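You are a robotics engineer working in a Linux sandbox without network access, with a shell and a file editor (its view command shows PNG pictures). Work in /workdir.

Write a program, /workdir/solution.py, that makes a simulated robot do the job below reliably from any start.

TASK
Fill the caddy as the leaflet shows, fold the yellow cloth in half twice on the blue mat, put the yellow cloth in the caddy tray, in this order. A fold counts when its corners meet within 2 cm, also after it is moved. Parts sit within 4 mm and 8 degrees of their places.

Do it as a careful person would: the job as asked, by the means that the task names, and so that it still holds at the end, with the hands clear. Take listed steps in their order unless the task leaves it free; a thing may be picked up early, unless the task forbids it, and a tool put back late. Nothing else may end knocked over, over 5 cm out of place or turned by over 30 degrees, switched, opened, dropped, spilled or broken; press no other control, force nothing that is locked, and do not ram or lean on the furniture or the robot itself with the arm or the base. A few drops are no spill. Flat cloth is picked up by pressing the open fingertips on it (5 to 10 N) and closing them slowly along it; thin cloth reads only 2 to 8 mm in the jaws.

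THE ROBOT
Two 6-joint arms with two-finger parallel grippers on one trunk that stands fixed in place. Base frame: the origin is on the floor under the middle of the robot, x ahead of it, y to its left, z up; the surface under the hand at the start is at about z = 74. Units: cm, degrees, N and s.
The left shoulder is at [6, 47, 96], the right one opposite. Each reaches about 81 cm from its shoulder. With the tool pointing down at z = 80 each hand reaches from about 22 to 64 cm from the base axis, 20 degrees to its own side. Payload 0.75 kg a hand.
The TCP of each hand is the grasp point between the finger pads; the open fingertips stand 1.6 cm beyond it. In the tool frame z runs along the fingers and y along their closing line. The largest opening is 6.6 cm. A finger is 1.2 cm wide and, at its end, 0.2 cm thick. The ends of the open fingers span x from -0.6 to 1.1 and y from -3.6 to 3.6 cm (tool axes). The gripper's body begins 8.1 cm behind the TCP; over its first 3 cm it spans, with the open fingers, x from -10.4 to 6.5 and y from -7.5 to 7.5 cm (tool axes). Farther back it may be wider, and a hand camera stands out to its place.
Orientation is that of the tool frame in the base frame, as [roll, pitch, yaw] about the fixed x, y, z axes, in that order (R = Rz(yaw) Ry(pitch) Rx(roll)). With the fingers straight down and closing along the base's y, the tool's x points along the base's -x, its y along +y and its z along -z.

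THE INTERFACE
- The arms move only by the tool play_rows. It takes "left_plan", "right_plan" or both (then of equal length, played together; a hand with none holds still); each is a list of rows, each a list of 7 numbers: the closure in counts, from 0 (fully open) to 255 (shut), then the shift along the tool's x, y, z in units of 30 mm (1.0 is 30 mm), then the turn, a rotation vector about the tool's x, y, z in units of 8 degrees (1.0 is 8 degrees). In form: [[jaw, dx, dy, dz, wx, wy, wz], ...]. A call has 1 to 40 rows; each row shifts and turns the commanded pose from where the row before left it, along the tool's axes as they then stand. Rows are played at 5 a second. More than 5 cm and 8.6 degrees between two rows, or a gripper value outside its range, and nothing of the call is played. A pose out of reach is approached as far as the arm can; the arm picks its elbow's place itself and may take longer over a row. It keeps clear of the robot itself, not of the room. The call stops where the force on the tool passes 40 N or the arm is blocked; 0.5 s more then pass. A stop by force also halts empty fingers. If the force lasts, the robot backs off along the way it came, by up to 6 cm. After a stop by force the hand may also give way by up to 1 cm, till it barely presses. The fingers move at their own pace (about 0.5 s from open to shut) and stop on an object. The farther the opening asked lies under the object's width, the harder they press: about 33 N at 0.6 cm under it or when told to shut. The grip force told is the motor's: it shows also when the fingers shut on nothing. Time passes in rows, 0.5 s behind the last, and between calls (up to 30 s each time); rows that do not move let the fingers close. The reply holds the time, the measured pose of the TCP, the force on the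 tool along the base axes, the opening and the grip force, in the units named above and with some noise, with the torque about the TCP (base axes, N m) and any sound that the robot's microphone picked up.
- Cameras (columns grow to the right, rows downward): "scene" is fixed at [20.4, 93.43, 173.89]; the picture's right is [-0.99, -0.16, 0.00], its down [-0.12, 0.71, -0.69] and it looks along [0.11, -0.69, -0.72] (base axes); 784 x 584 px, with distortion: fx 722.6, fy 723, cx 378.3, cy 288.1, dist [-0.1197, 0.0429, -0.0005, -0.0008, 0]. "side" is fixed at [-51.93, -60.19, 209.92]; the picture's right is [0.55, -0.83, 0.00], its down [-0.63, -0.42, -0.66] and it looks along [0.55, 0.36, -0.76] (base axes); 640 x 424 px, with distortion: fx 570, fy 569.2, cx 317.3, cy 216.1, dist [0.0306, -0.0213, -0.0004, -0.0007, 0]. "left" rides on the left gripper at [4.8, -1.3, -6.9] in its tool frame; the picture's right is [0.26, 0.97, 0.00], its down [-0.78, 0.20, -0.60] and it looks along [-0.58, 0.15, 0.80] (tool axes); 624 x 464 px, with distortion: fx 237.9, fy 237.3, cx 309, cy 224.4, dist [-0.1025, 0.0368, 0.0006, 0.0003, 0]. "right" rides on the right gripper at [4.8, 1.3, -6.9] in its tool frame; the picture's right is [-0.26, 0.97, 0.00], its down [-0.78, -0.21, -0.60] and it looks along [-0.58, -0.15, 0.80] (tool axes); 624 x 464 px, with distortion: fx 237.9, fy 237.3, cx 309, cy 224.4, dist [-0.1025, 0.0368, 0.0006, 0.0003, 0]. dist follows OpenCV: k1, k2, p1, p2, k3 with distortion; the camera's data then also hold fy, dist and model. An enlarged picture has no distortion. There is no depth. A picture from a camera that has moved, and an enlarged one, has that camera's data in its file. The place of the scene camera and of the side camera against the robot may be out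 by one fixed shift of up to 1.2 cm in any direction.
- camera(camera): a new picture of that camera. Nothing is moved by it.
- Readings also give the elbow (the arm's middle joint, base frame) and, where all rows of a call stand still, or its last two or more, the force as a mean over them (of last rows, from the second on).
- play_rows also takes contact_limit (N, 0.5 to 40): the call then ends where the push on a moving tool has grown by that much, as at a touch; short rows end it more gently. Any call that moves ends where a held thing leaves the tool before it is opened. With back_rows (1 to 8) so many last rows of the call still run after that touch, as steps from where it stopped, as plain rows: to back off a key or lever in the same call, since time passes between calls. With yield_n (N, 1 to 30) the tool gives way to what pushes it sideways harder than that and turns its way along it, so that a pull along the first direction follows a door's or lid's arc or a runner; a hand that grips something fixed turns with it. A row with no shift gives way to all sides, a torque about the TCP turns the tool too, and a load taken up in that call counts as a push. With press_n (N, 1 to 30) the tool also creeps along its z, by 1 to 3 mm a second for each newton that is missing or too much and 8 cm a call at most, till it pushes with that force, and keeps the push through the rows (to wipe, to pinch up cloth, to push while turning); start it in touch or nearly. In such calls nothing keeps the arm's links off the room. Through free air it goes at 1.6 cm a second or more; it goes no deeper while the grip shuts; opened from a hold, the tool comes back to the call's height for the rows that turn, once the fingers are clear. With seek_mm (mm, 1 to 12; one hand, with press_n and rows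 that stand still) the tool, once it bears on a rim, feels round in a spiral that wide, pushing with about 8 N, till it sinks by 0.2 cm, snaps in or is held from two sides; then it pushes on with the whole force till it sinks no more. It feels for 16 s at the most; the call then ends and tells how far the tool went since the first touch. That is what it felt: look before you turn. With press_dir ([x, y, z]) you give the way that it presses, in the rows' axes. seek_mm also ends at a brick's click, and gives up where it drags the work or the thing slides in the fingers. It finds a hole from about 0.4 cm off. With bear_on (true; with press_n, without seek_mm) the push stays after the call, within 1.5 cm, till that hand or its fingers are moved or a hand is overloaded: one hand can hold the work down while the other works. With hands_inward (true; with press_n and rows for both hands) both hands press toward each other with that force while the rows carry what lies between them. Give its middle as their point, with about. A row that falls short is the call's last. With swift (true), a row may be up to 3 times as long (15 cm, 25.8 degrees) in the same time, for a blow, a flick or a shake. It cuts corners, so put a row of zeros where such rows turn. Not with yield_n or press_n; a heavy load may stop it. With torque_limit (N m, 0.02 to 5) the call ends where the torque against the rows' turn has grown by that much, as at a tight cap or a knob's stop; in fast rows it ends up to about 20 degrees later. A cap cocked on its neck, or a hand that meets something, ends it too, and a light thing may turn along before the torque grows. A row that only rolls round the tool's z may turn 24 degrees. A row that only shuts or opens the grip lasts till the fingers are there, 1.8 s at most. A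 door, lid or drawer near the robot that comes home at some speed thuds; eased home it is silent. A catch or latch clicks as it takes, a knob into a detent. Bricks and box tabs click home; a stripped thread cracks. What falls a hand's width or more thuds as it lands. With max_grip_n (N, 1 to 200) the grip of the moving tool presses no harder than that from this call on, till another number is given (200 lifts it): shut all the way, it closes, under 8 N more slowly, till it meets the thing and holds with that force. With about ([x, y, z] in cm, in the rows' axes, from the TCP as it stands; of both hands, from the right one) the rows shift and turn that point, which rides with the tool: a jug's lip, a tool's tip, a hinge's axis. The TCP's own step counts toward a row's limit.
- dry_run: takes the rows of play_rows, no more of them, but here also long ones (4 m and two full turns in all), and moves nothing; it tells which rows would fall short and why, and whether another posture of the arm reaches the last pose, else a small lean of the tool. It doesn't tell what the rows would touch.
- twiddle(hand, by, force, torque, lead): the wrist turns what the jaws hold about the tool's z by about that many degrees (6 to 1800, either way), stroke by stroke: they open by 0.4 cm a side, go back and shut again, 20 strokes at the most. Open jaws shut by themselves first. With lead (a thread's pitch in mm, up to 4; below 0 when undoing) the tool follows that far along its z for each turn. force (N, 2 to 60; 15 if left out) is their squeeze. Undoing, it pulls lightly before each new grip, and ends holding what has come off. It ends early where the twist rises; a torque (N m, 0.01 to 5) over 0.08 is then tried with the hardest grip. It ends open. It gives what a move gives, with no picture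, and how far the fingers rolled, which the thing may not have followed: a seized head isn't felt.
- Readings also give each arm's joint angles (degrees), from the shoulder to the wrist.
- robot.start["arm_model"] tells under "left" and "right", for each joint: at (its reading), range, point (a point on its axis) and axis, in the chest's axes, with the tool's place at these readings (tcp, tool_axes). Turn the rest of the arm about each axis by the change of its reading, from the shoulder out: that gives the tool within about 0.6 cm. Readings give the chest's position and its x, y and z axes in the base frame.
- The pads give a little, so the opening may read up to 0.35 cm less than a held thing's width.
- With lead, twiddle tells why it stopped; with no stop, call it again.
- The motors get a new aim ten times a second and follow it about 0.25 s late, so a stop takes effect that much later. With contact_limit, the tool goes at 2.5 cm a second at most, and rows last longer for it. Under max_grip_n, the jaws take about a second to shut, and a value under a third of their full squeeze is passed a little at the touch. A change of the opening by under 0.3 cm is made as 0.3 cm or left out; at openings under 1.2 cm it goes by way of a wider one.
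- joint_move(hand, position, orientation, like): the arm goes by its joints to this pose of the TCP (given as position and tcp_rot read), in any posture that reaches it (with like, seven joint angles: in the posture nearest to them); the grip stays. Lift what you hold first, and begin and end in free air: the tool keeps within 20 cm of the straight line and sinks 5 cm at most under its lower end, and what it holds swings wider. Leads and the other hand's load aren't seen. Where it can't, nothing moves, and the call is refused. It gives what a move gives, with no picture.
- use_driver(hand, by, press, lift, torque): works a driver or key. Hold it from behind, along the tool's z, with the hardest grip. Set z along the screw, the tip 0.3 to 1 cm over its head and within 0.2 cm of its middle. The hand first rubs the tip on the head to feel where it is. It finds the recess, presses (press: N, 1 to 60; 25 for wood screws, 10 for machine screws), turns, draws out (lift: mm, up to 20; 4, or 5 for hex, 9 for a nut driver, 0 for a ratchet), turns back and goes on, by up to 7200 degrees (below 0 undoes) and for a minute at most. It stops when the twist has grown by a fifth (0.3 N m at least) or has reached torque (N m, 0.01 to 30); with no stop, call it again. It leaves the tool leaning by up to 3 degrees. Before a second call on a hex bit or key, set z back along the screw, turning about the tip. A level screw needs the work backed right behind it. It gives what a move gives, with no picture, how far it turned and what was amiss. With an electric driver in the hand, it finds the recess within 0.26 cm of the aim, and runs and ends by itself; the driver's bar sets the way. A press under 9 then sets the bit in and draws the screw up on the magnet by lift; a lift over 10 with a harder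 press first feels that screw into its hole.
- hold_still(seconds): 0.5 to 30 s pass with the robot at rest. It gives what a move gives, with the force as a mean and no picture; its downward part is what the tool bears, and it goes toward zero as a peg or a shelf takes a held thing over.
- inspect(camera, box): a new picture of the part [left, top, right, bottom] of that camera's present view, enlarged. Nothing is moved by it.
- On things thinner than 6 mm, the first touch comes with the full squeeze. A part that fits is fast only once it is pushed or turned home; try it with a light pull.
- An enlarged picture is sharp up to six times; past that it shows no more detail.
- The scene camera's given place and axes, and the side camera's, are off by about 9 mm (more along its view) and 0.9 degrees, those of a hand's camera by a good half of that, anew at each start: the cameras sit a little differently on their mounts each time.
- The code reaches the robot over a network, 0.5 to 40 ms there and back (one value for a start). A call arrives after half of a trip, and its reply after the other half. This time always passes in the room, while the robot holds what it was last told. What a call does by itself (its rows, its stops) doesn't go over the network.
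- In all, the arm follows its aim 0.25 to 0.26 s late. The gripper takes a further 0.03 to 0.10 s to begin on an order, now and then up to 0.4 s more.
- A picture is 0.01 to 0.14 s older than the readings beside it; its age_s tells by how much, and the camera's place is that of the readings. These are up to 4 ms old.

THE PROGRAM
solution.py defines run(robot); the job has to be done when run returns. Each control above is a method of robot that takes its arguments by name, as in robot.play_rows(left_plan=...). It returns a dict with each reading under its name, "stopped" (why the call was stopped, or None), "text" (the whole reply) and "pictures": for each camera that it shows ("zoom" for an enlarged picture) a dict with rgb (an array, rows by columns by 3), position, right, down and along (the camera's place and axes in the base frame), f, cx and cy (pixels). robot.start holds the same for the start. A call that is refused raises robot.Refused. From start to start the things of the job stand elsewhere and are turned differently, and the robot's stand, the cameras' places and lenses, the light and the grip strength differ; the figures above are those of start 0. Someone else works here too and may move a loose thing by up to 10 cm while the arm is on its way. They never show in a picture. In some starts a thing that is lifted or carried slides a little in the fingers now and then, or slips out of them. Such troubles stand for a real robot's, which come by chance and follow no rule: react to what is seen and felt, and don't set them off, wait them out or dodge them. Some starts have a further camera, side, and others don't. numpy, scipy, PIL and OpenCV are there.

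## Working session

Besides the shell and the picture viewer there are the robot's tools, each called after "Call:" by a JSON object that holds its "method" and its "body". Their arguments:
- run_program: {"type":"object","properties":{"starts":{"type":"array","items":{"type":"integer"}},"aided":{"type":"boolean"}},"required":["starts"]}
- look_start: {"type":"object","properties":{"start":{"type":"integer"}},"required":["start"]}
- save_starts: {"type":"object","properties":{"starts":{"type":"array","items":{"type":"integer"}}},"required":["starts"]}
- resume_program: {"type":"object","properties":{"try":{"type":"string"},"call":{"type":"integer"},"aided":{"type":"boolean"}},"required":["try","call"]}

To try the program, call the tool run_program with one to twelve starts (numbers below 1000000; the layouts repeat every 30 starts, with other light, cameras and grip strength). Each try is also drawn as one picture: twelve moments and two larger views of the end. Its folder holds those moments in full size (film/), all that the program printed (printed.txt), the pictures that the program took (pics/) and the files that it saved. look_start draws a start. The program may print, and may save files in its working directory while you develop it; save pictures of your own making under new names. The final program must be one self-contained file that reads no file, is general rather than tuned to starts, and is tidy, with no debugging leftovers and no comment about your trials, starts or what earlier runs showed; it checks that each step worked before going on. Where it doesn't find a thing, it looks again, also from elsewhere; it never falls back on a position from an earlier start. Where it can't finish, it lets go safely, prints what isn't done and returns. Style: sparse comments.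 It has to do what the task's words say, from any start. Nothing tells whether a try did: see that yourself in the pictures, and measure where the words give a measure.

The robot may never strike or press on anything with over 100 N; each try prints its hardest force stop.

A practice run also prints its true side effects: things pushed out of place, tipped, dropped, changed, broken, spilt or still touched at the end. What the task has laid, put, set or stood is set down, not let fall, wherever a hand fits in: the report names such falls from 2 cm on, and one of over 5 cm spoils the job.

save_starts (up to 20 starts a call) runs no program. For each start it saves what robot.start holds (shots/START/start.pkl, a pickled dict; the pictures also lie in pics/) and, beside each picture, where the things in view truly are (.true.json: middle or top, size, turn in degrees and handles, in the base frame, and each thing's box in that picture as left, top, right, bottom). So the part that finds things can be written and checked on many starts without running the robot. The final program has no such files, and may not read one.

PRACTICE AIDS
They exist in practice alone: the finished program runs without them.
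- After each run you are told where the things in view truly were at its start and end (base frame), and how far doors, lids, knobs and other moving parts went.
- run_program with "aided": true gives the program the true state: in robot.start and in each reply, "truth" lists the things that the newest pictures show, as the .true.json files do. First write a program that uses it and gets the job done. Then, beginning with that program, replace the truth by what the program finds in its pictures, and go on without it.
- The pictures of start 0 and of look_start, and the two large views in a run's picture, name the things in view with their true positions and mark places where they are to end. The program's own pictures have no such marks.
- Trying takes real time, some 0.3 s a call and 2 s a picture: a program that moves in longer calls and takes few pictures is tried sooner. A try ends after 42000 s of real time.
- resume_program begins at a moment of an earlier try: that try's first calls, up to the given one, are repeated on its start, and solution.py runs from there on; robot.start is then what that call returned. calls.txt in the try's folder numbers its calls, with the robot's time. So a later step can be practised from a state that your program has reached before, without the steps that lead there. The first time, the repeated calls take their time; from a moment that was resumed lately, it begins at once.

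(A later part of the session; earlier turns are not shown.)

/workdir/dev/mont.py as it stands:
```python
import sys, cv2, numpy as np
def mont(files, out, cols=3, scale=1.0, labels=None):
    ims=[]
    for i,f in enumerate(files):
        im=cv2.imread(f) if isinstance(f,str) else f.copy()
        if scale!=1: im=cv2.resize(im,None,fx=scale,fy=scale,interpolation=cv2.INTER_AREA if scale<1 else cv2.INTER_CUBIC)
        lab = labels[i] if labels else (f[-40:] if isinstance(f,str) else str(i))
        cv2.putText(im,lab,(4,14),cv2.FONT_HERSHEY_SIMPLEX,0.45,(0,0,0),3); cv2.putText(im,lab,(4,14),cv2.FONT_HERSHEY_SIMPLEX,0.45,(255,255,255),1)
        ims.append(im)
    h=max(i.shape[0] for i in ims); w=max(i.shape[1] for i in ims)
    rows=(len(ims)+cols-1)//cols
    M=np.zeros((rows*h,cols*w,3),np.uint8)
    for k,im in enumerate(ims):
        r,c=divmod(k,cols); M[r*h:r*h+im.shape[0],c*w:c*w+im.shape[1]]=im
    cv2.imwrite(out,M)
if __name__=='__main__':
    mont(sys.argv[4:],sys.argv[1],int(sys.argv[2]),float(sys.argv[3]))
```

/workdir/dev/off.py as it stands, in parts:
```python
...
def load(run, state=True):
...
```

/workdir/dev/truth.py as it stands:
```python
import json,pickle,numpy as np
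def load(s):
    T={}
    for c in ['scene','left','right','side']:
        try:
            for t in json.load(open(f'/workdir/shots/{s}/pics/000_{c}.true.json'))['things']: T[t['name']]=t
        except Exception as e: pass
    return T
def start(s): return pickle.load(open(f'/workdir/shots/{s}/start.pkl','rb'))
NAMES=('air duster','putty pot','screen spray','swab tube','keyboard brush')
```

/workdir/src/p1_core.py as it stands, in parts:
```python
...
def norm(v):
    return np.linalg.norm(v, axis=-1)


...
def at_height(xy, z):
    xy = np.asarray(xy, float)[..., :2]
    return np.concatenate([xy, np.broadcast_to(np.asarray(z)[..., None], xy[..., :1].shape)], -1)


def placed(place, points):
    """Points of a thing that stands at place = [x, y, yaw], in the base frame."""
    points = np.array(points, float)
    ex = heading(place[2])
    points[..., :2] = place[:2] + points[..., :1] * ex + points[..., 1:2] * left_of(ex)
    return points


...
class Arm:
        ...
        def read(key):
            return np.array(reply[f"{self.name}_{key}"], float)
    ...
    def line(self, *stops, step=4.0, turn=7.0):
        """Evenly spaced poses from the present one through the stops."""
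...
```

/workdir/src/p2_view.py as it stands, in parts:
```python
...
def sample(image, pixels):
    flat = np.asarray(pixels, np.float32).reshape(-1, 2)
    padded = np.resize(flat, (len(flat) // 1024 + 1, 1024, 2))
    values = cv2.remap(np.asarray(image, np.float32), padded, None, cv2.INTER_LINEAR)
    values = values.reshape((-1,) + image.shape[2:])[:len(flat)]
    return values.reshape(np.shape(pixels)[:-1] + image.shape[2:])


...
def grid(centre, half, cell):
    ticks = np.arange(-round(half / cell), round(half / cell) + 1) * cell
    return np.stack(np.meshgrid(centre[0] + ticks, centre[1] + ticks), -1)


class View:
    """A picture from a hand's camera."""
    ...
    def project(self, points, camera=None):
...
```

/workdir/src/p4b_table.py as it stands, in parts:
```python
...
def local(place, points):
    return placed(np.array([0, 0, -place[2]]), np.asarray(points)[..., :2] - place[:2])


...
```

```bash
cd /workdir && cat src/p7_fold.py
```

```text
# ---------------------------------------------------------------- folding

def excess(values):
    return np.maximum(values, 0).max(-1)


class Folding:
    """The bench is where both hands can spread the cloth: x runs away from its near right corner, y to the left."""

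    def __init__(self, table):
        self.table, self.left, self.right = table, table.left, table.right
        self.bench = self.choose_bench()
        self.yaw = self.bench[2]
        self.ahead, self.across = heading(self.yaw), heading(self.yaw + 90)
        self.tried = []

    def choose_bench(self):
        left, right, mat, caddy = self.left, self.right, self.table.mat, self.table.caddy
        spots, options = grid(mat[:2] - CLOTH / 2, 16, 1.0).reshape(-1, 1, 2), []
        for yaw in range(-30, 22, 3):
            def at(*points):
                return spots + placed(np.array([0, 0, yaw]), CLOTH * np.array(points))

            def distance(arm, *points):
                return norm(at(*points) - arm.shoulder[:2])

            off_mat = outside(mat, MAT_SIZE, at(*[(x, y) for x in (0, 0.5, 1) for y in (0, 1)]))
            lean = np.clip((distance(right, (0, 0)) - 57) / 10, 0, 1)
            lacking = np.max([excess(distance(right, (0, 0)) - 68), excess(distance(right, (0.7, 0)) - 77),
                              excess(24 - distance(left, (0, 1))), excess(distance(left, (0.85, 0.55)) - 70),
                              excess(distance(left, (0.3, 0.5)) - 54), excess(off_mat - 3),
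                              excess(28 + 3 * lean - at((0, 0))[..., 0]), excess(28 - at((0, 1))[..., 0]),
                              excess(3.5 - outside(caddy, CADDY_SIZE, at(*[(x / 7, 0) for x in range(8)])))], 0)
            cost = 20 * lacking + np.maximum(off_mat + 2, 0).sum(-1) + 0.3 * excess(distance(right, (0, 0)) - 59)
            options.append((cost.min(), *spots[cost.argmin(), 0], yaw))
        return np.array(min(options)[1:])

    def at(self, x, y, z=0):
        return placed(self.bench, [x, y, MAT_TOP + z])

    def clear(self, arm, tool):
        """The pose, raised until the hand is clear of what stands on the table."""
        options = (shifted(tool, z=z) for z in range(16))
        return next((t for t in options if self.table.room(arm, t, hand_points(2.5)) > 2), tool)

    def stand_by(self):
        arm, rest = self.right, pose((32, -28), 97, 40)
        if norm(arm.pose[:3] - rest[:3]) > 4:
            arm.move(raised(arm.pose, CLEAR - 4), raised(shifted(arm.pose, -6 * arm.outward(arm.pose)), CLEAR))
            arm.swing(rest)

    def peer(self, arm, point, distance, turn=0):
        """Look at the point from as nearly straight above as the arm can."""
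        ahead = arm.outward(point)
        stances = [facing(at_height(point, TABLE), distance, bearing(ahead) + turn, tilt * ahead)
                   for tilt in range(-10, 61, 5)]
        stance = next((s for s in stances if arm.reaches(s, 58)), within_reach(arm, stances[4]))
        arm.opening = arm.OPEN
        sweep({arm: [raised(arm.pose, min(stance[2], CLEAR)), self.clear(arm, stance)]}, 4)
        return look(arm)

    def find_cloth(self, near, distance=40):
        self.stand_by()
        views, patch = [], None
        for turn, elsewhere in ((0, (14, 14)), (50, (14, -10)), (-50, (14, 38)), (0, None)):
            views.append(self.peer(self.left, near, distance, turn))
            try:
                patch = Patch(views, near)
            except Trouble:
                near = elsewhere and self.at(*elsewhere)
                continue
            if patch.bare.mean() > 0.93:
                break
            near = (patch.middle + patch.rim[~patch.bare].mean(0)) / 2
        if patch is None:
            raise Trouble("the cloth was not found")
        return patch

    def pinches(self, arm, point, ridge, count=1):
        """The best poses with both fingertips on the point, closing about square to the ridge, with their cost."""
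        options, found = [], []
        for turn in range(-40, 41, 8):
            for yaw in (ridge + turn, ridge + turn + 180):
                backward = heading(yaw) @ arm.outward(point) < -0.3
                options += [((turn / 20) ** 2 + (tilt / 40) ** 2 + backward, yaw, tilt) for tilt in range(-24, 49, 4)]
        for cost, yaw, tilt in sorted(options):
            tool = backed(pose(point, MAT_TOP, yaw, tilt * heading(yaw)), TIP)
            if (len(found) < count and arm.stretch(tool) < 60 and arm.reaches(tool, 57.5 + abs(tilt) / 18)
                    and min(self.table.room(arm, shifted(tool, z=z), hand_points(arm.OPEN)) for z in (0, 6)) > 1):
                found.append((cost, tool))
        if not found:
            raise Trouble(f"the {arm.name} hand does not reach the cloth")
        return found

    def pinch_pair(self, aims):
        """For each arm's point and ridge, a pose that leaves room for the other hand."""
        right, left = self.right, self.left
        first, second = (self.pinches(arm, *aims[arm], 60) for arm in (right, left))
        trees = [KDTree(hand_cloud(right, tool)) for _, tool in first]
        clouds = [np.concatenate([hand_cloud(left, shifted(tool, z=z)) for z in (0, 4, 8)]) for _, tool in second]
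        for _, i, j in sorted((a[0] + b[0], i, j) for i, a in enumerate(first) for j, b in enumerate(second)):
            if trees[i].query(clouds[j], distance_upper_bound=2.5)[0].min() > 2.5:
                return {right: first[i][1], left: second[j][1]}
        raise Trouble("there is no room for both hands")

    def carry(self, span, *stops, step=3.0):
        """Move both hands, this far apart, through stops (x, z) over the bench."""
        left, right = self.left, self.right
        rights = [self.clear(right, dangling(right, self.at(x, 1, z), self.yaw + 60)) for x, z in stops]
        lefts = [dangling(left, backed(shifted(tool, span * self.across), -TIP)[:3], self.yaw - 60) for tool in rights]
        sweep({right: rights, left: lefts}, step)
        check_hold(left, right)

    def put_down(self):
        """Lay whatever the hands hold on the mat and draw them back."""
        holders = [arm for arm in (self.right, self.left) if arm.opening == 0 and arm.gap > 0.045]
        if self.right not in holders:
            self.stand_by()
        elif self.left not in holders:
            park(self.left)
        span = min(norm(fingertips(self.left) - fingertips(self.right)) - 2, 24) if len(holders) == 2 else 12
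        if holders:
            high = max(fingertips(arm)[2] for arm in holders) - MAT_TOP
            try:
                sweep({arm: [dangling(arm, self.at(x, 3 + span * (arm is self.left), z), self.yaw - 60 * arm.side)
                             for x, z in ((18, max(high, 16)), (14, 16), (5, 4))] for arm in holders})
            finally:
                release(*holders)
            self.stand_by()

    def take_rim(self, patch):
        """The left hand pinches a single layer at the rim, a little way from what looks like a corner."""
        left, rim = self.left, patch.rim[::3]
        odd = np.abs(patch.angle(rim, 2.5) - 90) + np.abs(patch.angle(rim, 6) - 90)
        beside = np.abs(norm(rim[:, None] - rim) - 7.5) < 0.5
        cost = np.where(beside, odd, 300).min(1) + 2 * np.abs(patch.angle(rim, 3) - 170)
        cost += 500 * (sum(norm(rim - spot) < 4 for spot in self.tried[-3:]) + ~patch.bare[::3]
                       + (outside(self.table.caddy, CADDY_SIZE, rim) < 8) + (norm(rim - left.shoulder[:2]) > 68))
        spot = rim[cost.argmin()]
        self.tried.append(spot)
        inward = patch.inward(spot, 3)
        tool = self.pinches(left, spot + 0.8 * inward, bearing(inward))[0][1]
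        left.opening = 4.0
        sweep({left: [shifted(tool, z=12)]}, 4, wait=0)
        pinch(left, tool)
        check_hold(left)

    def find_tip(self, near, way, back, stances):
        views = []
        for aside, z in stances:
            tool = backed(pose(near[:2] + aside * heading(way + 90), z, way, 80 * heading(way)), back)
            self.right.swing(self.clear(self.right, tool))
            views.append(look(self.right))
        return lowest_corner(views, fingertips(self.left))

    def take_tip(self):
        """The left hand lets the cloth hang and the right one takes its lowest corner."""
        left, right = self.left, self.right
        top = at_height(right.shoulder[:2] + min(67, norm(self.at(10, 14)[:2] - right.shoulder[:2]))
                        * right.outward(self.at(10, 14)), 122)
        way = bearing(right.outward(top)) + 42
        right.opening = right.OPEN
        sweep({left: [dangling(left, fingertips(left) + [0, 0, 28], left.pose[5]),
                      dangling(left, top, bearing(left.outward(top)))]}, 4, wait=0)
        check_hold(left)
        tip = self.find_tip(top, way, 21, ((8, 96), (-8, 92)))
        turn = wrap(way + 180 - bearing(tip - top))
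        turn -= np.clip(turn, -40, 40)
        goal = top + [0, 0, 92 - tip[2]]
        sweep({left: [dangling(left, goal, left.pose[5] + turn)]}, wait=2)
        grasp = self.find_tip(goal + rot([0, 0, turn]) @ (tip - top), way, 13, ((-7, 93), (8, 93), (0, 96)))
        check_hold(left)
        mark('tip', None, tip=grasp)  # dev
        if grasp[2] < 88 or not right.reaches(level(grasp, way), 60):
            raise Trouble("the hanging corner is out of reach")
        sweep({right: [level(grasp, way, 7), level(grasp, way)]}, 2)
        right.settle(level(grasp, way), 0.4, 2, height=0.3)
        right.jaws(0, rows=4)
        mark('caught', right)  # dev
        check_hold(left, right)

    def take_neighbour(self):
        """Dragged between the hands, the cloth trails a corner next to the right hand's. The left one takes that."""
        left, right = self.left, self.right
        span = norm(fingertips(left) - right.pose[:3]) - 1
        self.carry(span, (29, 28), step=4)
        self.carry(span, (20, 21), (4, 5), (1, 3))
        release(left)
        patch = Patch([self.peer(left, self.at(19, 18), 34)], self.at(14, 14))
        corner = patch.farthest(self.ahead)
        inward = patch.inward(corner)
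        mark('trail', left, span=span, corner=corner, angles=np.array([patch.angle(corner, r) for r in (2.5, 5)]), far=norm(corner - fingertips(right)[:2]))  # dev
        tool = self.pinches(left, corner + 1.8 * inward, bearing(inward))[0][1]
        sweep({left: [shifted(tool, z=12)]}, 4, wait=0)
        pinch(left, tool)
        check_hold(left, right)

    def spread(self):
        """Hang the cloth from both hands and draw it away over the mat, so that its free corners lie near."""
        span = min(norm(fingertips(self.left) - fingertips(self.right)), CLOTH - 4.3)
        sweep({arm: [dangling(arm, at_height(fingertips(arm), 91), arm.pose[5])] for arm in (self.left, self.right)},
              4, wait=0)
        self.carry(span, (8, 31), (-8, 30), (-8, 29), step=4)
        mark('hung', self.left)  # dev
        self.carry(span, (-2, 21), (8, 14), (20, 7), (26, 4.5), step=4.5)
        release(self.left, self.right)

    def near_corners(self, patch):
        """The two near corners, if they lie open and a side's length apart."""
        inwards = unit(self.ahead + self.across), unit(self.ahead - self.across)
        corners = np.array([patch.farthest(-inward) for inward in inwards])
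        angles = np.array([patch.angle(corners, radius) for radius in (2.5, 6)])
        mark('corners', None, corners=corners, angles=angles, width=norm(corners[1] - corners[0]), area=patch.area)  # dev
        if not CLOTH - 6 < norm(corners[1] - corners[0]) < CLOTH + 2 or np.abs(angles - 90).max() > 35:
            return None
        return corners

    def take_corners(self, corners):
        left, right = self.left, self.right
        across = unit(corners[1] - corners[0])
        seen, inwards = {}, {}
        for arm, corner in zip((right, left), corners):
            patch = Patch([self.peer(left, corner, 20)], corner)
            seen[arm] = patch.farthest(left_of(across) + arm.side * across, corner, 4)
            inwards[arm] = patch.inward(seen[arm], 3)
        tools = self.pinch_pair({arm: (seen[arm] + P['depth'] * way, bearing(way)) for arm, way in inwards.items()})
        right.opening = right.OPEN
        sweep({left: [shifted(tools[left], z=7)]}, 4, wait=0)
        right.swing(shifted(tools[right], -8 * right.outward(corners[0]), 13))
        sweep({right: [shifted(tools[right], z=7)]})
        for arm in (right, left):
            moved = Patch([look(arm)], seen[arm]).farthest(-inwards[arm], seen[arm], 4) - seen[arm]
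            mark('hover', None, corner=seen[arm], moved=moved)  # dev
            trusted = arm is left or norm(moved) > 1.2
            pinch(arm, shifted(tools[arm], moved * trusted), -1.0 * arm.side * across)
            check_hold(arm)

    def first_fold(self):
        """Lay the lower half of the hanging cloth down, going away, and come back to its corners."""
        left, right = self.left, self.right
        corners = {right: self.at(2, 1)[:2], left: self.at(2, 1 + CLOTH)[:2]}
        grips = {right: self.at(2.6, 3.2)[:2], left: self.at(2.6, CLOTH - 1.2)[:2]}
        tools = self.pinch_pair({arm: (grips[arm], self.yaw - arm.side * (90 - P['alpha'])) for arm in grips})

        def stop(arm, x, z):
            return dangling(arm, at_height(grips[arm] + x * self.ahead, MAT_TOP + z), tools[arm][5], tools[arm][3:5])

        def go(*stops, step):
            sweep({arm: [stop(arm, *place) for place in stops] for arm in grips}, step)
            check_hold(left, right)

        go((4, 14), (4, CLOTH + 3), (-7, CLOTH + 2), (-7, CLOTH + 2), step=4)
        mark('hung2', left)  # dev
        go((-5, CLOTH - 1.8), (0, CLOTH - 5.3), (12.5, CLOTH - 15.3), (8, 11.5), (2.5, 7.5), step=2.3)
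        for arm in grips:
            patch = Patch([look(arm)], corners[arm])
            corners[arm] = patch.farthest(arm.side * self.across - self.ahead, corners[arm], 8)
            mark('lower', None, corner=corners[arm], angle=patch.angle(corners[arm], 2.5))  # dev
        if abs(norm(corners[left] - corners[right]) - CLOTH) > 2:
            raise Trouble("the lower half of the cloth does not lie flat")
        for arm in grips:
            ridge = heading(tools[arm][5])
            grips[arm] = corners[arm] - P['out'] * arm.side * np.sign(ridge @ self.across) * ridge - P['bias1'] * self.across
        taut = max(norm(grips[left] - grips[right]) - (CLOTH - 3.0), 0)
        grips = {arm: grip - taut / 2 * arm.side * self.across for arm, grip in grips.items()}
        go((1, 4), (0, 1.2), step=1.5)
        go((0, 0.8), step=1)
        mark('placed', left, grips=np.array([grips[right], grips[left]]))  # dev
        release(left, right)

    def crease_grasp(self, crease, yaw):
        """Roll and tilt with which the right hand can slip a finger under the crease, or None."""
        hand = hand_points(3.4)
        for roll, tilt in ((42, 12), (42, 22), (36, 12), (36, 22), (42, 32), (36, 32), (30, 32), (30, 40)):
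            tools = [scooping(crease + x * heading(yaw + 90), 0, yaw, roll, tilt) for x in (-1.5, 1.6)]
            if all(self.right.reaches(t, 59.5) for t in tools) and self.table.room(self.right, tools[0], hand) > 0.5:
                return roll, tilt
        return None

    def choose_lay(self, yaw):
        """Where on the mat the second crease is to lie, so that both hands get there."""
        spots = grid(self.table.mat, 20, 1.0).reshape(-1, 2)
        outline = placed(np.array([0, 0, yaw]), [(x, y) for x in (-7.4, 7.4) for y in (-1, 15)])
        off_mat = outside(self.table.mat, MAT_SIZE, spots[:, None] + outline).max(1)
        wrist = spots + 21.6 * np.sin(np.radians(P['roll'])) * heading(yaw - 90)
        reach = norm(spots - self.right.shoulder[:2])
        cost = (np.maximum(off_mat + 3.5, 0) ** 2 + np.maximum(norm(wrist - self.left.shoulder[:2]) - 58, 0) ** 2
                + np.maximum(reach - 71, 0) ** 2 + 0.1 * reach
                + 0.1 * np.maximum(10 - outside(self.table.caddy, CADDY_SIZE, spots), 0) ** 2)
        for spot in spots[cost.argsort()[:200]]:
            if all(self.crease_grasp(spot + x * heading(yaw + 90), yaw) for x in (-1, 1)):
                return spot
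        raise Trouble("no place on the mat suits both hands")

    def second_fold(self):
        """Lift the strip by its middle, so that its halves hang together, and lay them down sideways."""
        left = self.left
        strip = self.find_cloth(self.at(8, 15), 30)
        ends = np.array([strip.farthest(side * self.across - self.ahead) for side in (-1, 1)])
        yaw = self.yaw + wrap(cv2.minAreaRect(np.float32(strip.rim))[2] - self.yaw, 90)
        ahead, across = heading(yaw), heading(yaw + 90)
        mark('strip', None, ends=ends, yaw=yaw, size=np.array([strip.extent(ahead), strip.extent(across)]), area=strip.area, middle=strip.middle)  # dev
        if abs(strip.extent(ahead) - CLOTH / 2) > 2 or abs(strip.extent(across) - CLOTH) > 2.5:
            raise Trouble("the first fold is not even")
        yaw = bearing(ends[1] - ends[0]) - 90 + P['skew']
        middle = ends.mean(0) + ((strip.middle - ends.mean(0)) @ heading(yaw)) * heading(yaw) + P['bias2'] * across
        tool = rolled(at_height(middle, MAT_TOP + 0.2), yaw)
        crease = self.choose_lay(yaw)
        sweep({left: [shifted(tool, z=8)]}, 4, wait=0)
        pinch(left, tool)
        if left.gap < 0.27:
            raise Trouble("the pinch missed the strip's lower layer")

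        def stop(y, z, roll=0):
            return rolled(at_height(crease + (y + 2.5) * across, MAT_TOP + z), yaw, roll)

        sweep({left: [shifted(tool, z=15)]}, 2)
        mark('draped', left)  # dev
        sweep({left: [stop(P['run'], 15), stop(P['run'], 13.2)]}, 2)
        mark('over', left)  # dev
        sweep({left: [stop(9, P['skim']), stop(5, 7, P['roll'] / 5), stop(1.5, 3.3, P['roll'] * 0.7), stop(0, P['low'], P['roll'])]}, P['speed'])
        mark('down', left, crease=crease)  # dev
        check_hold(left)
        left.jaws(1.6)
        left.move(shifted(left.pose, -P['push'] * across, 3), shifted(left.pose, -P['push'] * across, 6), step=1.5)
        return crease + 7 * across, yaw

    def store(self, near, yaw):
        """Take the folded cloth by its second crease and draw it low over the wall into the tray."""
        right, caddy = self.right, self.table.caddy
        square = Patch([self.peer(self.left, near, 26)], near, MAT_TOP + 0.7)
        yaw += wrap(cv2.minAreaRect(np.float32(square.rim))[2] - yaw, 90)
        ahead, across = heading(yaw), heading(yaw + 90)
        band = square.points[np.abs((square.points - square.middle) @ ahead) < 1]
        crease = square.middle + ((band - square.middle) @ across).min() * across
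        lean = self.crease_grasp(crease, yaw)
        mark('square', None, yaw=yaw, size=np.array([square.extent(ahead), square.extent(across)]), area=square.area, crease=crease, lean=lean)  # dev
        if max(abs(square.extent(way) - CLOTH / 2) for way in (ahead, across)) > 3:
            raise Trouble("the second fold is not even")
        if lean is None:
            raise Trouble("the right hand does not reach the folded cloth")
        park(self.left)
        right.opening = 3.4

        def low(y, z):
            return scooping(crease + y * across, z, yaw, *lean)

        right.swing(low(-3, 12))
        sweep({right: [low(-1.5, 1.2)]})
        right.settle(low(-1.5, 0.15), 0.3, 3, height=0.12)
        sweep({right: [low(P['deep'], 0)]}, 1)
        mark('under', right, tool=low(P['deep'], 0))  # dev
        rows = []
        for right.opening in np.linspace(3.4, 0, 5)[1:]:
            rows.append(right.row((0, -0.07, 0, 0, 0, 0)))
        right.play(rows + [right.row()] * 2)
        sweep({right: [shifted(right.pose, z=2)]}, 1)
        mark('taken', right)  # dev
        check_hold(right)

        def over(u, z):
            return rolled(placed(caddy, [u, -3.3, TABLE + z]), caddy[2] + 90, *lean)

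        sweep({right: [over(-15, 4.5), over(-8, 4), over(0, 2.7), over(5.5, 1.8)]}, 1.5)
        mark('in', right)  # dev
        check_hold(right)
        right.jaws(1.6)
        right.move(shifted(right.pose, 3 * heading(caddy[2]), 3), shifted(right.pose, 4 * heading(caddy[2]), 12), step=1.5)
        self.peer(right, placed(caddy, [0, -3]), 26)
        mark('stored', None)  # dev

    def fold_and_store(self):
        corners = self.near_corners(patch := self.find_cloth(self.table.mat[:2]))
        if corners is None or patch.area < 0.62 * CLOTH ** 2:
            self.take_rim(patch)
            self.take_tip()
            self.take_neighbour()
            self.spread()
            self.stand_by()
            corners = self.near_corners(Patch([self.peer(self.left, self.at(5, 14), 36)], self.at(14, 14)))
        if corners is None:
            raise Trouble("the cloth does not lie open")
        self.take_corners(corners)
        self.first_fold()
        self.store(*self.second_fold())
```

```bash
cd /workdir && cat dev/y1.py dev/y2.py dev/hook.py dev/rs.py dev/mk.sh dev/ms.py dev/tg.py dev/state.py dev/ed.py dev/vw.py
```

```text
import traceback
SHOTS = {'hung', 'hung2', 'over'}
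def run(robot):
    robot = Spy(robot); L, R = Arm(robot, 'left'), Arm(robot, 'right'); ROBOT[:] = robot, L, R
    rng = np.random.default_rng(); out = []
    try:
        s = survey_table(robot, L, R); table = Table(s)
        LOG['state'] = dict(L=L.error, R=R.error, mat=s.mat, caddy=s.caddy, bal=(L.balance, R.balance))
        try: Filling(table).fill()
        except Trouble as e:
            print(e)
            for a in (L, R): a.jaws(6.6); a.move(raised(a.pose, 95))
        LOG['state']['caddy_end'] = table.caddy; note_('FILLED')
        F = Folding(table); LOG['state']['bench'] = F.bench
        while time.time() - T0 < LIMIT:
            CYCLE[0] += 1
            P.update({k: rng.choice(v) for k, v in CHOICES.items()})
            try:
                F.fold_and_store(); out.append('ok')
                back(F)
            except Trouble as e:
                mark('fail', None, why=str(e)); out.append(LOG['marks'][-2]['tag'] if len(LOG['marks']) > 1 else str(e))
                try: F.put_down()
                except Trouble as e: note_('PUTDOWN', e)
    except Exception: print(traceback.format_exc()[-600:])
    finally: dump(); print(*out, 't', NOW[0], round(time.time() - T0))
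def back(F):
    R = F.right; c = np.array(TRUTH['yellow cloth']['own_corners']); mid = np.array(TRUTH['yellow cloth']['centre'][:2]); c = c[c[:, 2].argmax(), :2]; way = unit(mid - c)
    tool = F.pinches(R, c + 4 * way, bearing(way))[0][1]; R.opening = 3.5; sweep({R: [shifted(tool, z=10)]}); n = len(LOG['marks']); pinch(R, shifted(tool, z=.6)); del LOG['marks'][n:]
    sweep({R: [dangling(R, p, 60) for p in (fingertips(R) + [0, 0, 40], F.at(8, 10, 42), F.at(10, 12, 20), F.at(8, 9, 7))]}, 4); release(R)
LIMIT = 1500
CHOICES = dict(depth=[1.3], alpha=[22], out=[1.5], bias1=[0.3], skew=[0], bias2=[0.2], run=[19], skim=[10.3], roll=[22], low=[1.8], speed=[4], push=[3], deep=[1.4])
SHOTS = {'hung', 'laid'}
def go(F, L, R):
    def fast(*stops, span=24, wait=3):
        r = follow({a: [dangling(a, F.at(x, 1 + y, z), F.yaw - 80 * a.side) for x, z in stops] for a, y in ((R, 0), (L, span))}, wait=wait, swift=True)
    H = 22.5
    for v in (10, 7, 4.5, 2):
        for way in (1, -1):
            x0 = 12 - 13 * way
            fast(*np.linspace((x0, 3), (x0, H + 3), 8)[1:] if fingertips(L)[2] < 85 else [(x0, H + 3)], (x0, H), wait=5); mark('hung', v=v, way=way)
            pts = np.array([(0, H), (9, H - 4), (18, 10), (26, 3)]); s = np.r_[0, np.cumsum(norm(np.diff(pts, axis=0)))]
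            t = np.r_[np.arange(v, s[2] + 1, v)]; t = np.r_[t, np.arange(t[-1] + 4, s[-1], 4), s[-1]]
            fast(*[(x0 + way * np.interp(k, s, pts[:, 0]), np.interp(k, s, pts[:, 1])) for k in t]); mark('laid')

import pickle, time
np.set_printoptions(precision=2, suppress=True, linewidth=200)
LOG = dict(views=[], ev=[]); T0 = time.time(); TRUTH = {}; LAST = {}; NCALL = [0]; NOW = [0]
def note_(*a):
    with open('log.txt', 'a') as f: print('[%d %.0f %.0f]' % (NCALL[0], NOW[0], time.time() - T0), *a, file=f)
def dump(): pickle.dump(LOG, open('log.pkl', 'wb'))
class Spy:
    def __init__(s, robot):
        s.r = robot; s.start = robot.start; s.Refused = robot.Refused; s.take(robot.start)
        LOG['start'] = {k: v for k, v in robot.start.items() if k != 'pictures'}
    def take(s, r):
        LAST.update({a: b for a, b in r.items() if a.startswith(('left_', 'right_'))})
        NOW[0] = r.get('time', NOW[0]) or 0
        for t in r.get('truth') or []: TRUTH[t['name']] = dict(t, at=NCALL[0])
    def __getattr__(s, k):
        def f(**kw):
            r = getattr(s.r, k)(**kw); NCALL[0] += 1; s.take(r)
            if r.get('stopped'): note_('STOP', k, r['stopped'])
            for name, pic in (r.get('pictures') or {}).items():
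                LOG['views'].append(dict(call=NCALL[0], cam=kw.get('camera'), pic={a: b for a, b in pic.items() if a != 'rgb'},
                    reply=dict(LAST, truth=r.get('truth'))))
            return r
        return f
def shot(robot, tag, cam='scene'):
    robot.camera(camera=cam); t = TRUTH['yellow cloth']; LOG['views'][-1]['tag'] = tag
    note_('SHOT', tag, t['at'] == NCALL[0], t['own_corners'], t['lies_open'], t['top_z'], {k: v for k, v in t.items() if k not in ('name', 'centre', 'corners', 'top_z', 'own_corners', 'lies_open', 'box', 'at')})
ROBOT = []; LOG['marks'] = []; CYCLE = [0]; P = {}
def mark(tag, arm=None, **kw):
    if arm is not None: look(arm)
    t = TRUTH.get('yellow cloth') or {}
    if arm is not None and t and t['at'] != NCALL[0] or tag in SHOTS: ROBOT[0].camera(camera='scene'); t = TRUTH.get('yellow cloth') or {}
    LOG['views'][-1]['tag'] = '%d %s' % (CYCLE[0], tag)
    LOG['marks'].append(dict(kw, tag=tag, cycle=CYCLE[0], call=NCALL[0], t=NOW[0], view=len(LOG['views']) - 1, P=dict(P), arm=arm and arm.name,
        c=np.array(t.get('own_corners', np.zeros((4, 3)))), open=t.get('lies_open'), top=t.get('top_z'), fresh=t.get('at') == NCALL[0],
        **{a.name: dict(tool=a.tool, gap=float(a.gap), force=a.force) for a in ROBOT[1:]}))
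    note_('MARK', tag, *['%.2f' % a.gap for a in ROBOT[1:]], kw)
SHOTS = set()
import traceback
def setup(robot):
    robot, L, R, mat, caddy = restore(robot); ROBOT[:] = robot, L, R
    T = Table.__new__(Table); T.left, T.right, T.mat, T.caddy, T.spots = L, R, mat, caddy, {}
    T.spots = {i: T.well(i) for i in ITEMS}
    for a in (L, R): a.opening = 0.0 if a.gap < 1 else float(a.gap)
    return Folding(T), L, R
def run(robot):
    try: go(*setup(robot))
    except Exception: print(traceback.format_exc()[-500:])
    finally: dump(); print('t', NOW[0], round(time.time() - T0))
#!/bin/sh
# dev/mk.sh experiment.py : solution.py = sources (without the final run) + hook + experiment
cd /workdir; cat $(ls src/p*.py | grep -v p9_) dev/hook.py "$@" > solution.py; python3 -m py_compile solution.py
import sys,re
exec(open('/workdir/dev/off.py').read())
np.set_printoptions(precision=1)
def tips(m,a): return (m[a]['tool']@[0,0,1.6,1])[:3]
def fmt(v): return re.sub(r'\s+',' ',str(np.round(v,1).tolist() if not isinstance(v,(str,type(None))) else v)).replace(', ',',')
STD=('tag','cycle','call','t','view','P','arm','c','open','top','fresh','left','right')
if __name__=='__main__':
  for run in sorted(glob.glob('/workdir/runs/'+sys.argv[1]+('' if '_' in sys.argv[1] else '*'))):
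    for m in pickle.load(open(run+'/log.pkl','rb'))['marks']:
        if re.fullmatch(sys.argv[2],m['tag']) and (len(sys.argv)<4 or str(m['cycle']) in sys.argv[3].split(',') or '%s.%d'%(run.split('start')[-1],m['cycle']) in sys.argv[3].split(',')):
            print('%s.%d'%(run.split('start')[-1],m['cycle']),m['tag'],'v%d'%m['view'],*[k+'='+fmt(v) for k,v in m.items() if k not in STD],'c',fmt(m['c']),'L',fmt(tips(m,'left')),'R',fmt(tips(m,'right')))
import sys
exec(open('/workdir/dev/off.py').read())
# tg.py RUNGLOB tags cols [cycles] [full]: crops round the cloth for tagged views
import re
def crop(im,w):
    h=cv2.cvtColor(cv2.GaussianBlur(im,(0,0),1.5),cv2.COLOR_BGR2HSV)
    m=cv2.morphologyEx(cv2.inRange(h,(20,165,50),(30,255,255)),cv2.MORPH_OPEN,disc(2)); n,lab,st,_=cv2.connectedComponentsWithStats(cv2.dilate(m,disc(8)))
    x,y,bw,bh=st[1+st[1:,4].argmax(),:4] if n>1 and 'full' not in sys.argv else (0,0,im.shape[1],im.shape[0]); b=[x,y,x+bw,y+bh]; r=max(bw,bh,90)*(.5 if 'full' in sys.argv else .56); k=w/2/r
    return cv2.warpAffine(cv2.GaussianBlur(im,(0,0),max(.3,.4/k)),np.array([[k,0,w/2-k*(b[0]+b[2])/2],[0,k,w/2-k*(b[1]+b[3])/2]]),(w,w),flags=cv2.INTER_CUBIC)
cols=int(sys.argv[3]); w=min(1200//cols,400); ims=[]; tags=[]
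for run in sorted(glob.glob('/workdir/runs/'+sys.argv[1]+('' if '_' in sys.argv[1] else '*'))):
    D=load(run.split('/')[-1])
    for m in D['marks']:
        if re.fullmatch(sys.argv[2],m['tag']) and (len(sys.argv)<5 or sys.argv[4] in ('all','full') or str(m['cycle']) in sys.argv[4].split(',') or '%s.%d'%(run.split('start')[-1],m['cycle']) in sys.argv[4].split(',')):
            ims.append(crop(marked(D,m["view"]),w)); tags.append('%s.%d %s'%(run.split('start')[-1],m['cycle'],m['tag']))
mont(ims[:48],'/workdir/view/a.png',cols,1,tags); print(len(ims))
import sys,pickle,glob,numpy as np
S=pickle.load(open(glob.glob('/workdir/runs/'+sys.argv[1])[0]+'/log.pkl','rb'))['state']
print('STATE = {'+', '.join('%r: np.array(%r)'%(k,np.asarray(v,float).round(4).tolist()) for k,v in S.items())+'}')
print('''def restore(robot):
    robot = Spy(robot); L, R = Arm(robot, 'left'), Arm(robot, 'right'); LOG['state'] = STATE
    L.error, R.error = STATE['L'], STATE['R']; L.balance, R.balance = np.float32(STATE['bal'])
    return robot, L, R, STATE['mat'], STATE.get('caddy_end', STATE['caddy'])''')
def ed(f,*pairs):
    f='/workdir/'+f; s=open(f).read()
    for a,b in zip(pairs[::2],pairs[1::2]):
        if isinstance(a,tuple):
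            i=s.index(a[0]); j=s.index(a[1],i) if a[1] else len(s); s=s[:i]+b+s[j:]
        else:
            assert s.count(a)==1,(s.count(a),a); s=s.replace(a,b)
    open(f,'w').write(s)
exec(open('/workdir/dev/off.py').read())
# vw.py RUN ids cols [mask colour]: views with true cloth corners
D=load(sys.argv[1]+('' if '_' in sys.argv[1] else '*')); ids=[int(i) for i in sys.argv[2].split(',')]; cols=int(sys.argv[3]); ims=[]
for i in ids:
    im=cv2.imread(D['files'][i]); l=D['views'][i]
    if l['cam'] in D['arms']:
        v=D['view'](i)
        if len(sys.argv)>4: cv2.drawContours(im,cv2.findContours(np.uint8(v.mask(sys.argv[4])),cv2.RETR_LIST,cv2.CHAIN_APPROX_NONE)[0],-1,(255,0,255),1)
        if 'yellow cloth' in v.truth: dots(im,v.project(np.array(v.truth['yellow cloth']['own_corners'])),(0,0,255),3)
    w=1200//cols; ims.append(cv2.resize(im,(w,w*3//4),interpolation=cv2.INTER_AREA))
mont(ims,'/workdir/view/a.png',cols,1,[str(i) for i in ids])
```

```bash
cd /workdir && cat dev/off.py && ls runs | tail -30 && ls runs/029*/pics && cat dev/pics.py
```

```text
import sys, glob, pickle, os
sys.path.insert(0,'/workdir/dev')
exec(''.join(open(f).read() for f in sorted(glob.glob('/workdir/src/p*.py'))))
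from mont import mont
import truth as TR
np.set_printoptions(precision=2,suppress=True,linewidth=200)
class Rb: pass
def load(run, state=True):
    run = sorted(glob.glob('/workdir/runs/'+run))[-1]
    D=pickle.load(open(run+'/log.pkl','rb')); rb=Rb(); rb.start=D['start']
    arms={n:Arm(rb,n) for n in ('left','right')}
    if state and 'state' in D: arms['left'].error=D['state']['L']; arms['right'].error=D['state']['R']
    if state and 'bal' in D.get('state',{}): arms['left'].balance,arms['right'].balance=D['state']['bal']
    fs=[f for f in sorted(glob.glob(run+'/pics/*.png')) if '/000_' not in f][-len(D['views']):]
    def view(i):
        l=D['views'][i]; a=arms[l['cam']]; a.note(l['reply'])
        v=View(a,dict(l['pic'],rgb=cv2.imread(fs[i])[...,::-1].copy())); v.call=l['call']; v.truth={t['name']:t for t in l['reply'].get('truth') or []}; v.tool=a.tool; v.log=l; v.file=fs[i]
        return v
    D.update(arms=arms,view=view,n=len(D['views']),files=fs,run=run)
    return D
def bgr(v): return cv2.imread(v.file)
def dots(im,px,col=(0,0,255),r=1,k=1):
    for p in np.reshape(px,(-1,2)):
        if np.abs(p).max()<5000: cv2.circle(im,(int((p[0]*k+(k-1)/2)*16),int((p[1]*k+(k-1)/2)*16)),int(r*16),col,-1,cv2.LINE_AA,4)
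def top(D,i,centre,half=22,cell=.07,z=74.35):
    l=D['views'][i]; sp=grid((0,0),half,cell); sp=np.stack([centre[0]-sp[...,1],centre[1]-sp[...,0]],-1)
    if l['cam'] in D['arms']: v=D['view'](i); cam=v.frame
    else: v=View(D['arms']['left'],dict(l['pic'],rgb=cv2.imread(D['files'][i]))); cam=v.reading
    im=np.uint8(sample(cv2.imread(D['files'][i]),v.project(at_height(sp,z),cam)))
    for t in l['reply'].get('truth') or []:
        if t['name']=='yellow cloth':
            for n,c in enumerate(t['own_corners']):
                p=(int((centre[1]-c[1]+half)/cell),int((centre[0]-c[0]+half)/cell)); cv2.circle(im,p,2,(0,0,255),-1); cv2.putText(im,str(n),p,0,.5,(0,0,255))
    return im
def marked(D,i):
    im=cv2.imread(D['files'][i])
    if D['views'][i]['cam'] in D['arms']:
        v=D['view'](i)
        if 'yellow cloth' in v.truth: dots(im,v.project(np.array(v.truth['yellow cloth']['own_corners'])),(0,0,255),2.5)
    return im
011_start12
012_start7
013_start0
013_start4
013_start5
013_start9
014_start0
015_start0
016_start0
017_start0
018_start0
019_start0
020_start0
021_start0
022_start0
023_start0
024_start0
025_start0
026_start0
027_start0
028_start0
029_start0
030_start0
031_start3
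032_start16
032_start2
032_start21
032_start3
033_start3
034_start3
303_scene.json
303_scene.png
306_scene.json
306_scene.png
308_scene.json
308_scene.png
312_left.json
312_left.png
313_scene.json
313_scene.png
316_right.json
316_right.png
320_right.json
320_right.png
323_right.json
323_right.png
324_scene.json
324_scene.png
326_scene.json
326_scene.png
328_scene.json
328_scene.png
332_right.json
332_right.png
333_scene.json
333_scene.png
import sys,glob,cv2
sys.path.insert(0,'/workdir/dev')
from mont import mont
run=sorted(glob.glob('/workdir/runs/'+sys.argv[1]+'*'))[-1]
fs=[f for f in sorted(glob.glob(run+'/pics/*.png')) if '/000_' not in f]
sel=eval('fs[%s]'%sys.argv[2]) if ':' in sys.argv[2] else [fs[int(i)] for i in sys.argv[2].split(',')]
cols=int(sys.argv[3]); w=int(sys.argv[4]) if len(sys.argv)>4 else 1260//cols
ims=[cv2.imread(f) for f in sel]
ims=[cv2.resize(i,(w,w*3//4),interpolation=cv2.INTER_AREA) for i in ims]
mont(ims,'/workdir/view/a.png',cols,1,['%d '%fs.index(f)+f.split('/')[-1][:-4] for f in sel]); print(len(fs))
```

View /workdir/start0/pics/000_scene.png

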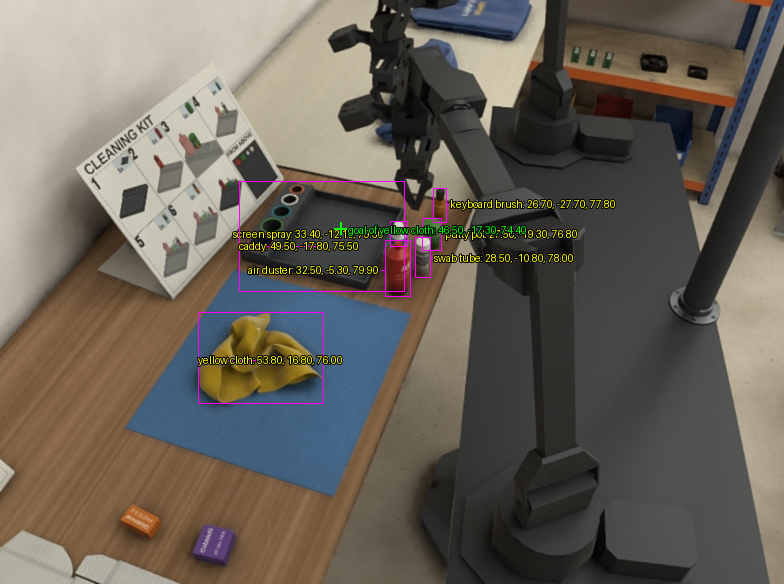

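```bash
cd /workdir && python3 - <<'E'
import cv2,numpy as np
ims=[cv2.imread('runs/029_start0/pics/%s.png'%n) for n in ('312_left','316_right','320_right','332_right')]
cv2.imwrite('view/a.png',np.vstack([np.hstack(ims[:2]),np.hstack(ims[2:])]))
E
cat dev/truth.py dev/t3.py | head -60
```

```text
import json,pickle,numpy as np
def load(s):
    T={}
    for c in ['scene','left','right','side']:
        try:
            for t in json.load(open(f'/workdir/shots/{s}/pics/000_{c}.true.json'))['things']: T[t['name']]=t
        except Exception as e: pass
    return T
def start(s): return pickle.load(open(f'/workdir/shots/{s}/start.pkl','rb'))
NAMES=('air duster','putty pot','screen spray','swab tube','keyboard brush')
exec(open('/workdir/dev/off.py').read())
import time
D=load('013_start0',state=False); L,R=D['arms']['left'],D['arms']['right']
P=dict(roll=22,alpha=22)
for s in range(30):
    t0=time.time()
    t=TR.load(s); T=Table.__new__(Table); T.left,T.right=L,R; T.caddy=np.r_[t['caddy']['centre'][:2],t['caddy']['yaw']]; T.mat=np.r_[t['blue mat']['top'][:2],T.caddy[2]]; T.spots={}
    T.spots={i:T.well(i) for i in ITEMS}; F=Folding(T); out=[s,F.bench.round(),'off %.0f'%outside(T.mat,MAT_SIZE,[F.at(x,y) for x in (2,16.5) for y in (1,30)]).max()]
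    try:
        tl=F.pinch_pair({R:(F.at(0,0),F.yaw+45),L:(F.at(0,28),F.yaw-45)}); out+=['take',[(int(norm(v[3:5])),int(wrap(v[5]-F.yaw))) for v in tl.values()]]
        tl=F.pinch_pair({R:(F.at(2.6,3.2),F.yaw+68),L:(F.at(2.6,28),F.yaw-68)}); out+=['put',[(int(norm(v[3:5])),int(wrap(v[5]-F.yaw))) for v in tl.values()]]
        c=F.choose_lay(F.yaw); out+=['lay',local(T.mat,c).round(),F.crease_grasp(c,F.yaw),'L %.0f'%L.stretch(rolled(at_height(c+2.5*F.across,75.7),F.yaw,22)),L.reaches(rolled(at_height(c+23.5*F.across,88),F.yaw)),'off %.1f'%outside(T.mat,MAT_SIZE,c+placed(np.array([0,0,F.yaw]),[(x,y) for x in (-7.4,7.4) for y in (0,15)])).max()]
    except Trouble as e: out.append(e)
    d=dangling(R,F.at(25,1,6),F.yaw+60); out+=['up',F.clear(R,d)[2]-d[2]]
    print(*out)
```

View /workdir/view/a.png

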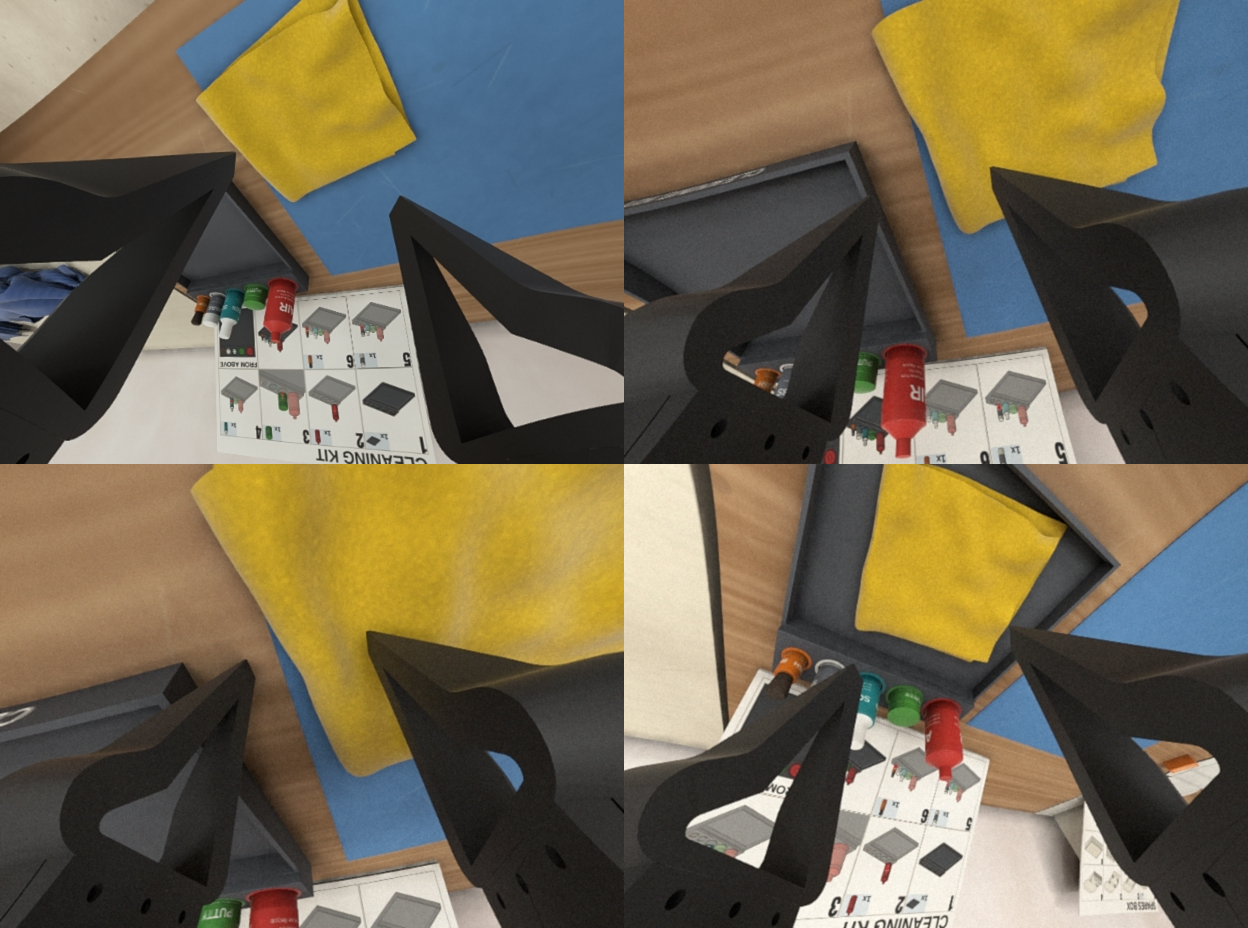

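```bash
cd /workdir && cat > dev/t5.py <<'E'
exec(open('/workdir/dev/off.py').read())
import json
D=load('013_start0',state=False); L,R=D['arms']['left'],D['arms']['right']
ims=[]
for s in range(30):
    t=TR.load(s); caddy=np.r_[t['caddy']['centre'][:2],t['caddy']['yaw']]; mat=np.r_[t['blue mat']['top'][:2],caddy[2]]
    c=placed(mat,[(20,-18.5),(-20,-18.5),(20,18.5)])
    st=TR.start(s); v=View(L,st['pictures']['scene'])
    sp=grid((0,0),50,.5); sp=np.stack([45-sp[...,1],20-sp[...,0]],-1)
    im=np.uint8(sample(v.raw,v.project(at_height(sp,74),v.reading)))[...,::-1].copy()
    cv2.line(im,(0,154),(200,154),(0,0,255),1); ims.append(im)
    print(s,'yaw %.0f'%(caddy[2]+90),'NR',c[0].round(),'NL',c[1].round(),'R->NR %.0f'%norm(c[0]-R.shoulder[:2]),'L->FR %.0f'%norm(c[2]-L.shoulder[:2]), t['blue mat'].get('size'), local(caddy,mat).round(1))
mont(ims,'/workdir/view/a.png',6,1,[str(i) for i in range(30)])
E
python3 dev/t5.py
```

```text
0 yaw -10 NR [29.  1.] NL [36. 40.] R->NR 53 L->FR 79 [39.6, 36.6] [-34.9  -5.1]
1 yaw 14 NR [35. -6.] NL [25. 33.] R->NR 50 L->FR 78 [39.6, 36.6] [-35.   -5.1]
2 yaw -4 NR [22.  3.] NL [25. 43.] R->NR 52 L->FR 71 [39.6, 36.6] [-35.1  -4.8]
3 yaw 3 NR [31. -1.] NL [29. 39.] R->NR 52 L->FR 77 [39.6, 36.6] [-34.9  -5.2]
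4 yaw 8 NR [25. 15.] NL [19. 55.] R->NR 65 L->FR 62 [39.6, 36.6] [-35.   -5.3]
5 yaw 12 NR [35. -6.] NL [26. 33.] R->NR 50 L->FR 79 [39.6, 36.6] [-35.1  -4.8]
6 yaw 14 NR [26.  6.] NL [17. 45.] R->NR 57 L->FR 65 [39.6, 36.6] [-35.   -5.3]
7 yaw 13 NR [29. -6.] NL [20. 33.] R->NR 47 L->FR 74 [39.6, 36.6] [-35.   -5.3]
8 yaw -10 NR [25. 20.] NL [32. 59.] R->NR 70 L->FR 65 [39.6, 36.6] [-35.   -4.9]
9 yaw -8 NR [25.  6.] NL [30. 45.] R->NR 56 L->FR 72 [39.6, 36.6] [-35.1  -4.9]
10 yaw -4 NR [28. 16.] NL [31. 56.] R->NR 67 L->FR 68 [39.6, 36.6] [-34.9  -5.1]
11 yaw -5 NR [36.  7.] NL [39. 47.] R->NR 61 L->FR 80 [39.6, 36.6] [-35.   -4.8]
12 yaw 13 NR [35. -0.] NL [26. 39.] R->NR 55 L->FR 76 [39.6, 36.6] [-35.1  -5.1]
13 yaw 10 NR [26. -8.] NL [19. 31.] R->NR 43 L->FR 75 [39.6, 36.6] [-35.   -4.8]
14 yaw 11 NR [24. -2.] NL [16. 38.] R->NR 49 L->FR 68 [39.6, 36.6] [-35.   -4.9]
15 yaw 5 NR [25. -0.] NL [22. 40.] R->NR 50 L->FR 71 [39.6, 36.6] [-35.   -4.9]
16 yaw -7 NR [30.  1.] NL [35. 41.] R->NR 54 L->FR 79 [39.6, 36.6] [-35.1  -4.9]
17 yaw 8 NR [27.  2.] NL [21. 41.] R->NR 53 L->FR 70 [39.6, 36.6] [-35.   -5.3]
18 yaw 5 NR [26.  3.] NL [23. 43.] R->NR 54 L->FR 70 [39.6, 36.6] [-34.9  -4.8]
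19 yaw 13 NR [36. -4.] NL [27. 35.] R->NR 52 L->FR 78 [39.6, 36.6] [-35.   -4.9]
20 yaw 4 NR [ 29. -18.] NL [26. 22.] R->NR 37 L->FR 86 [39.6, 36.6] [-35.   -4.9]
21 yaw 3 NR [25. 10.] NL [23. 50.] R->NR 60 L->FR 66 [39.6, 36.6] [-35.   -5.2]
22 yaw -12 NR [28.  6.] NL [36. 45.] R->NR 57 L->FR 76 [39.6, 36.6] [-35.   -4.9]
23 yaw 10 NR [ 25. -10.] NL [18. 29.] R->NR 41 L->FR 75 [39.6, 36.6] [-35.   -4.9]
24 yaw 1 NR [22.  4.] NL [21. 44.] R->NR 54 L->FR 67 [39.6, 36.6] [-35.   -5.1]
25 yaw -8 NR [29.  6.] NL [35. 46.] R->NR 58 L->FR 75 [39.6, 36.6] [-35.   -4.9]
26 yaw -13 NR [29.  5.] NL [38. 44.] R->NR 57 L->FR 78 [39.6, 36.6] [-34.9  -5.3]
27 yaw 8 NR [24.  4.] NL [18. 43.] R->NR 54 L->FR 67 [39.6, 36.6] [-35.   -4.7]
28 yaw -11 NR [37. 13.] NL [45. 52.] R->NR 68 L->FR 79 [39.6, 36.6] [-35.  -5.]
29 yaw 13 NR [22. -0.] NL [13. 39.] R->NR 49 L->FR 65 [39.6, 36.6] [-35.   -5.3]
```

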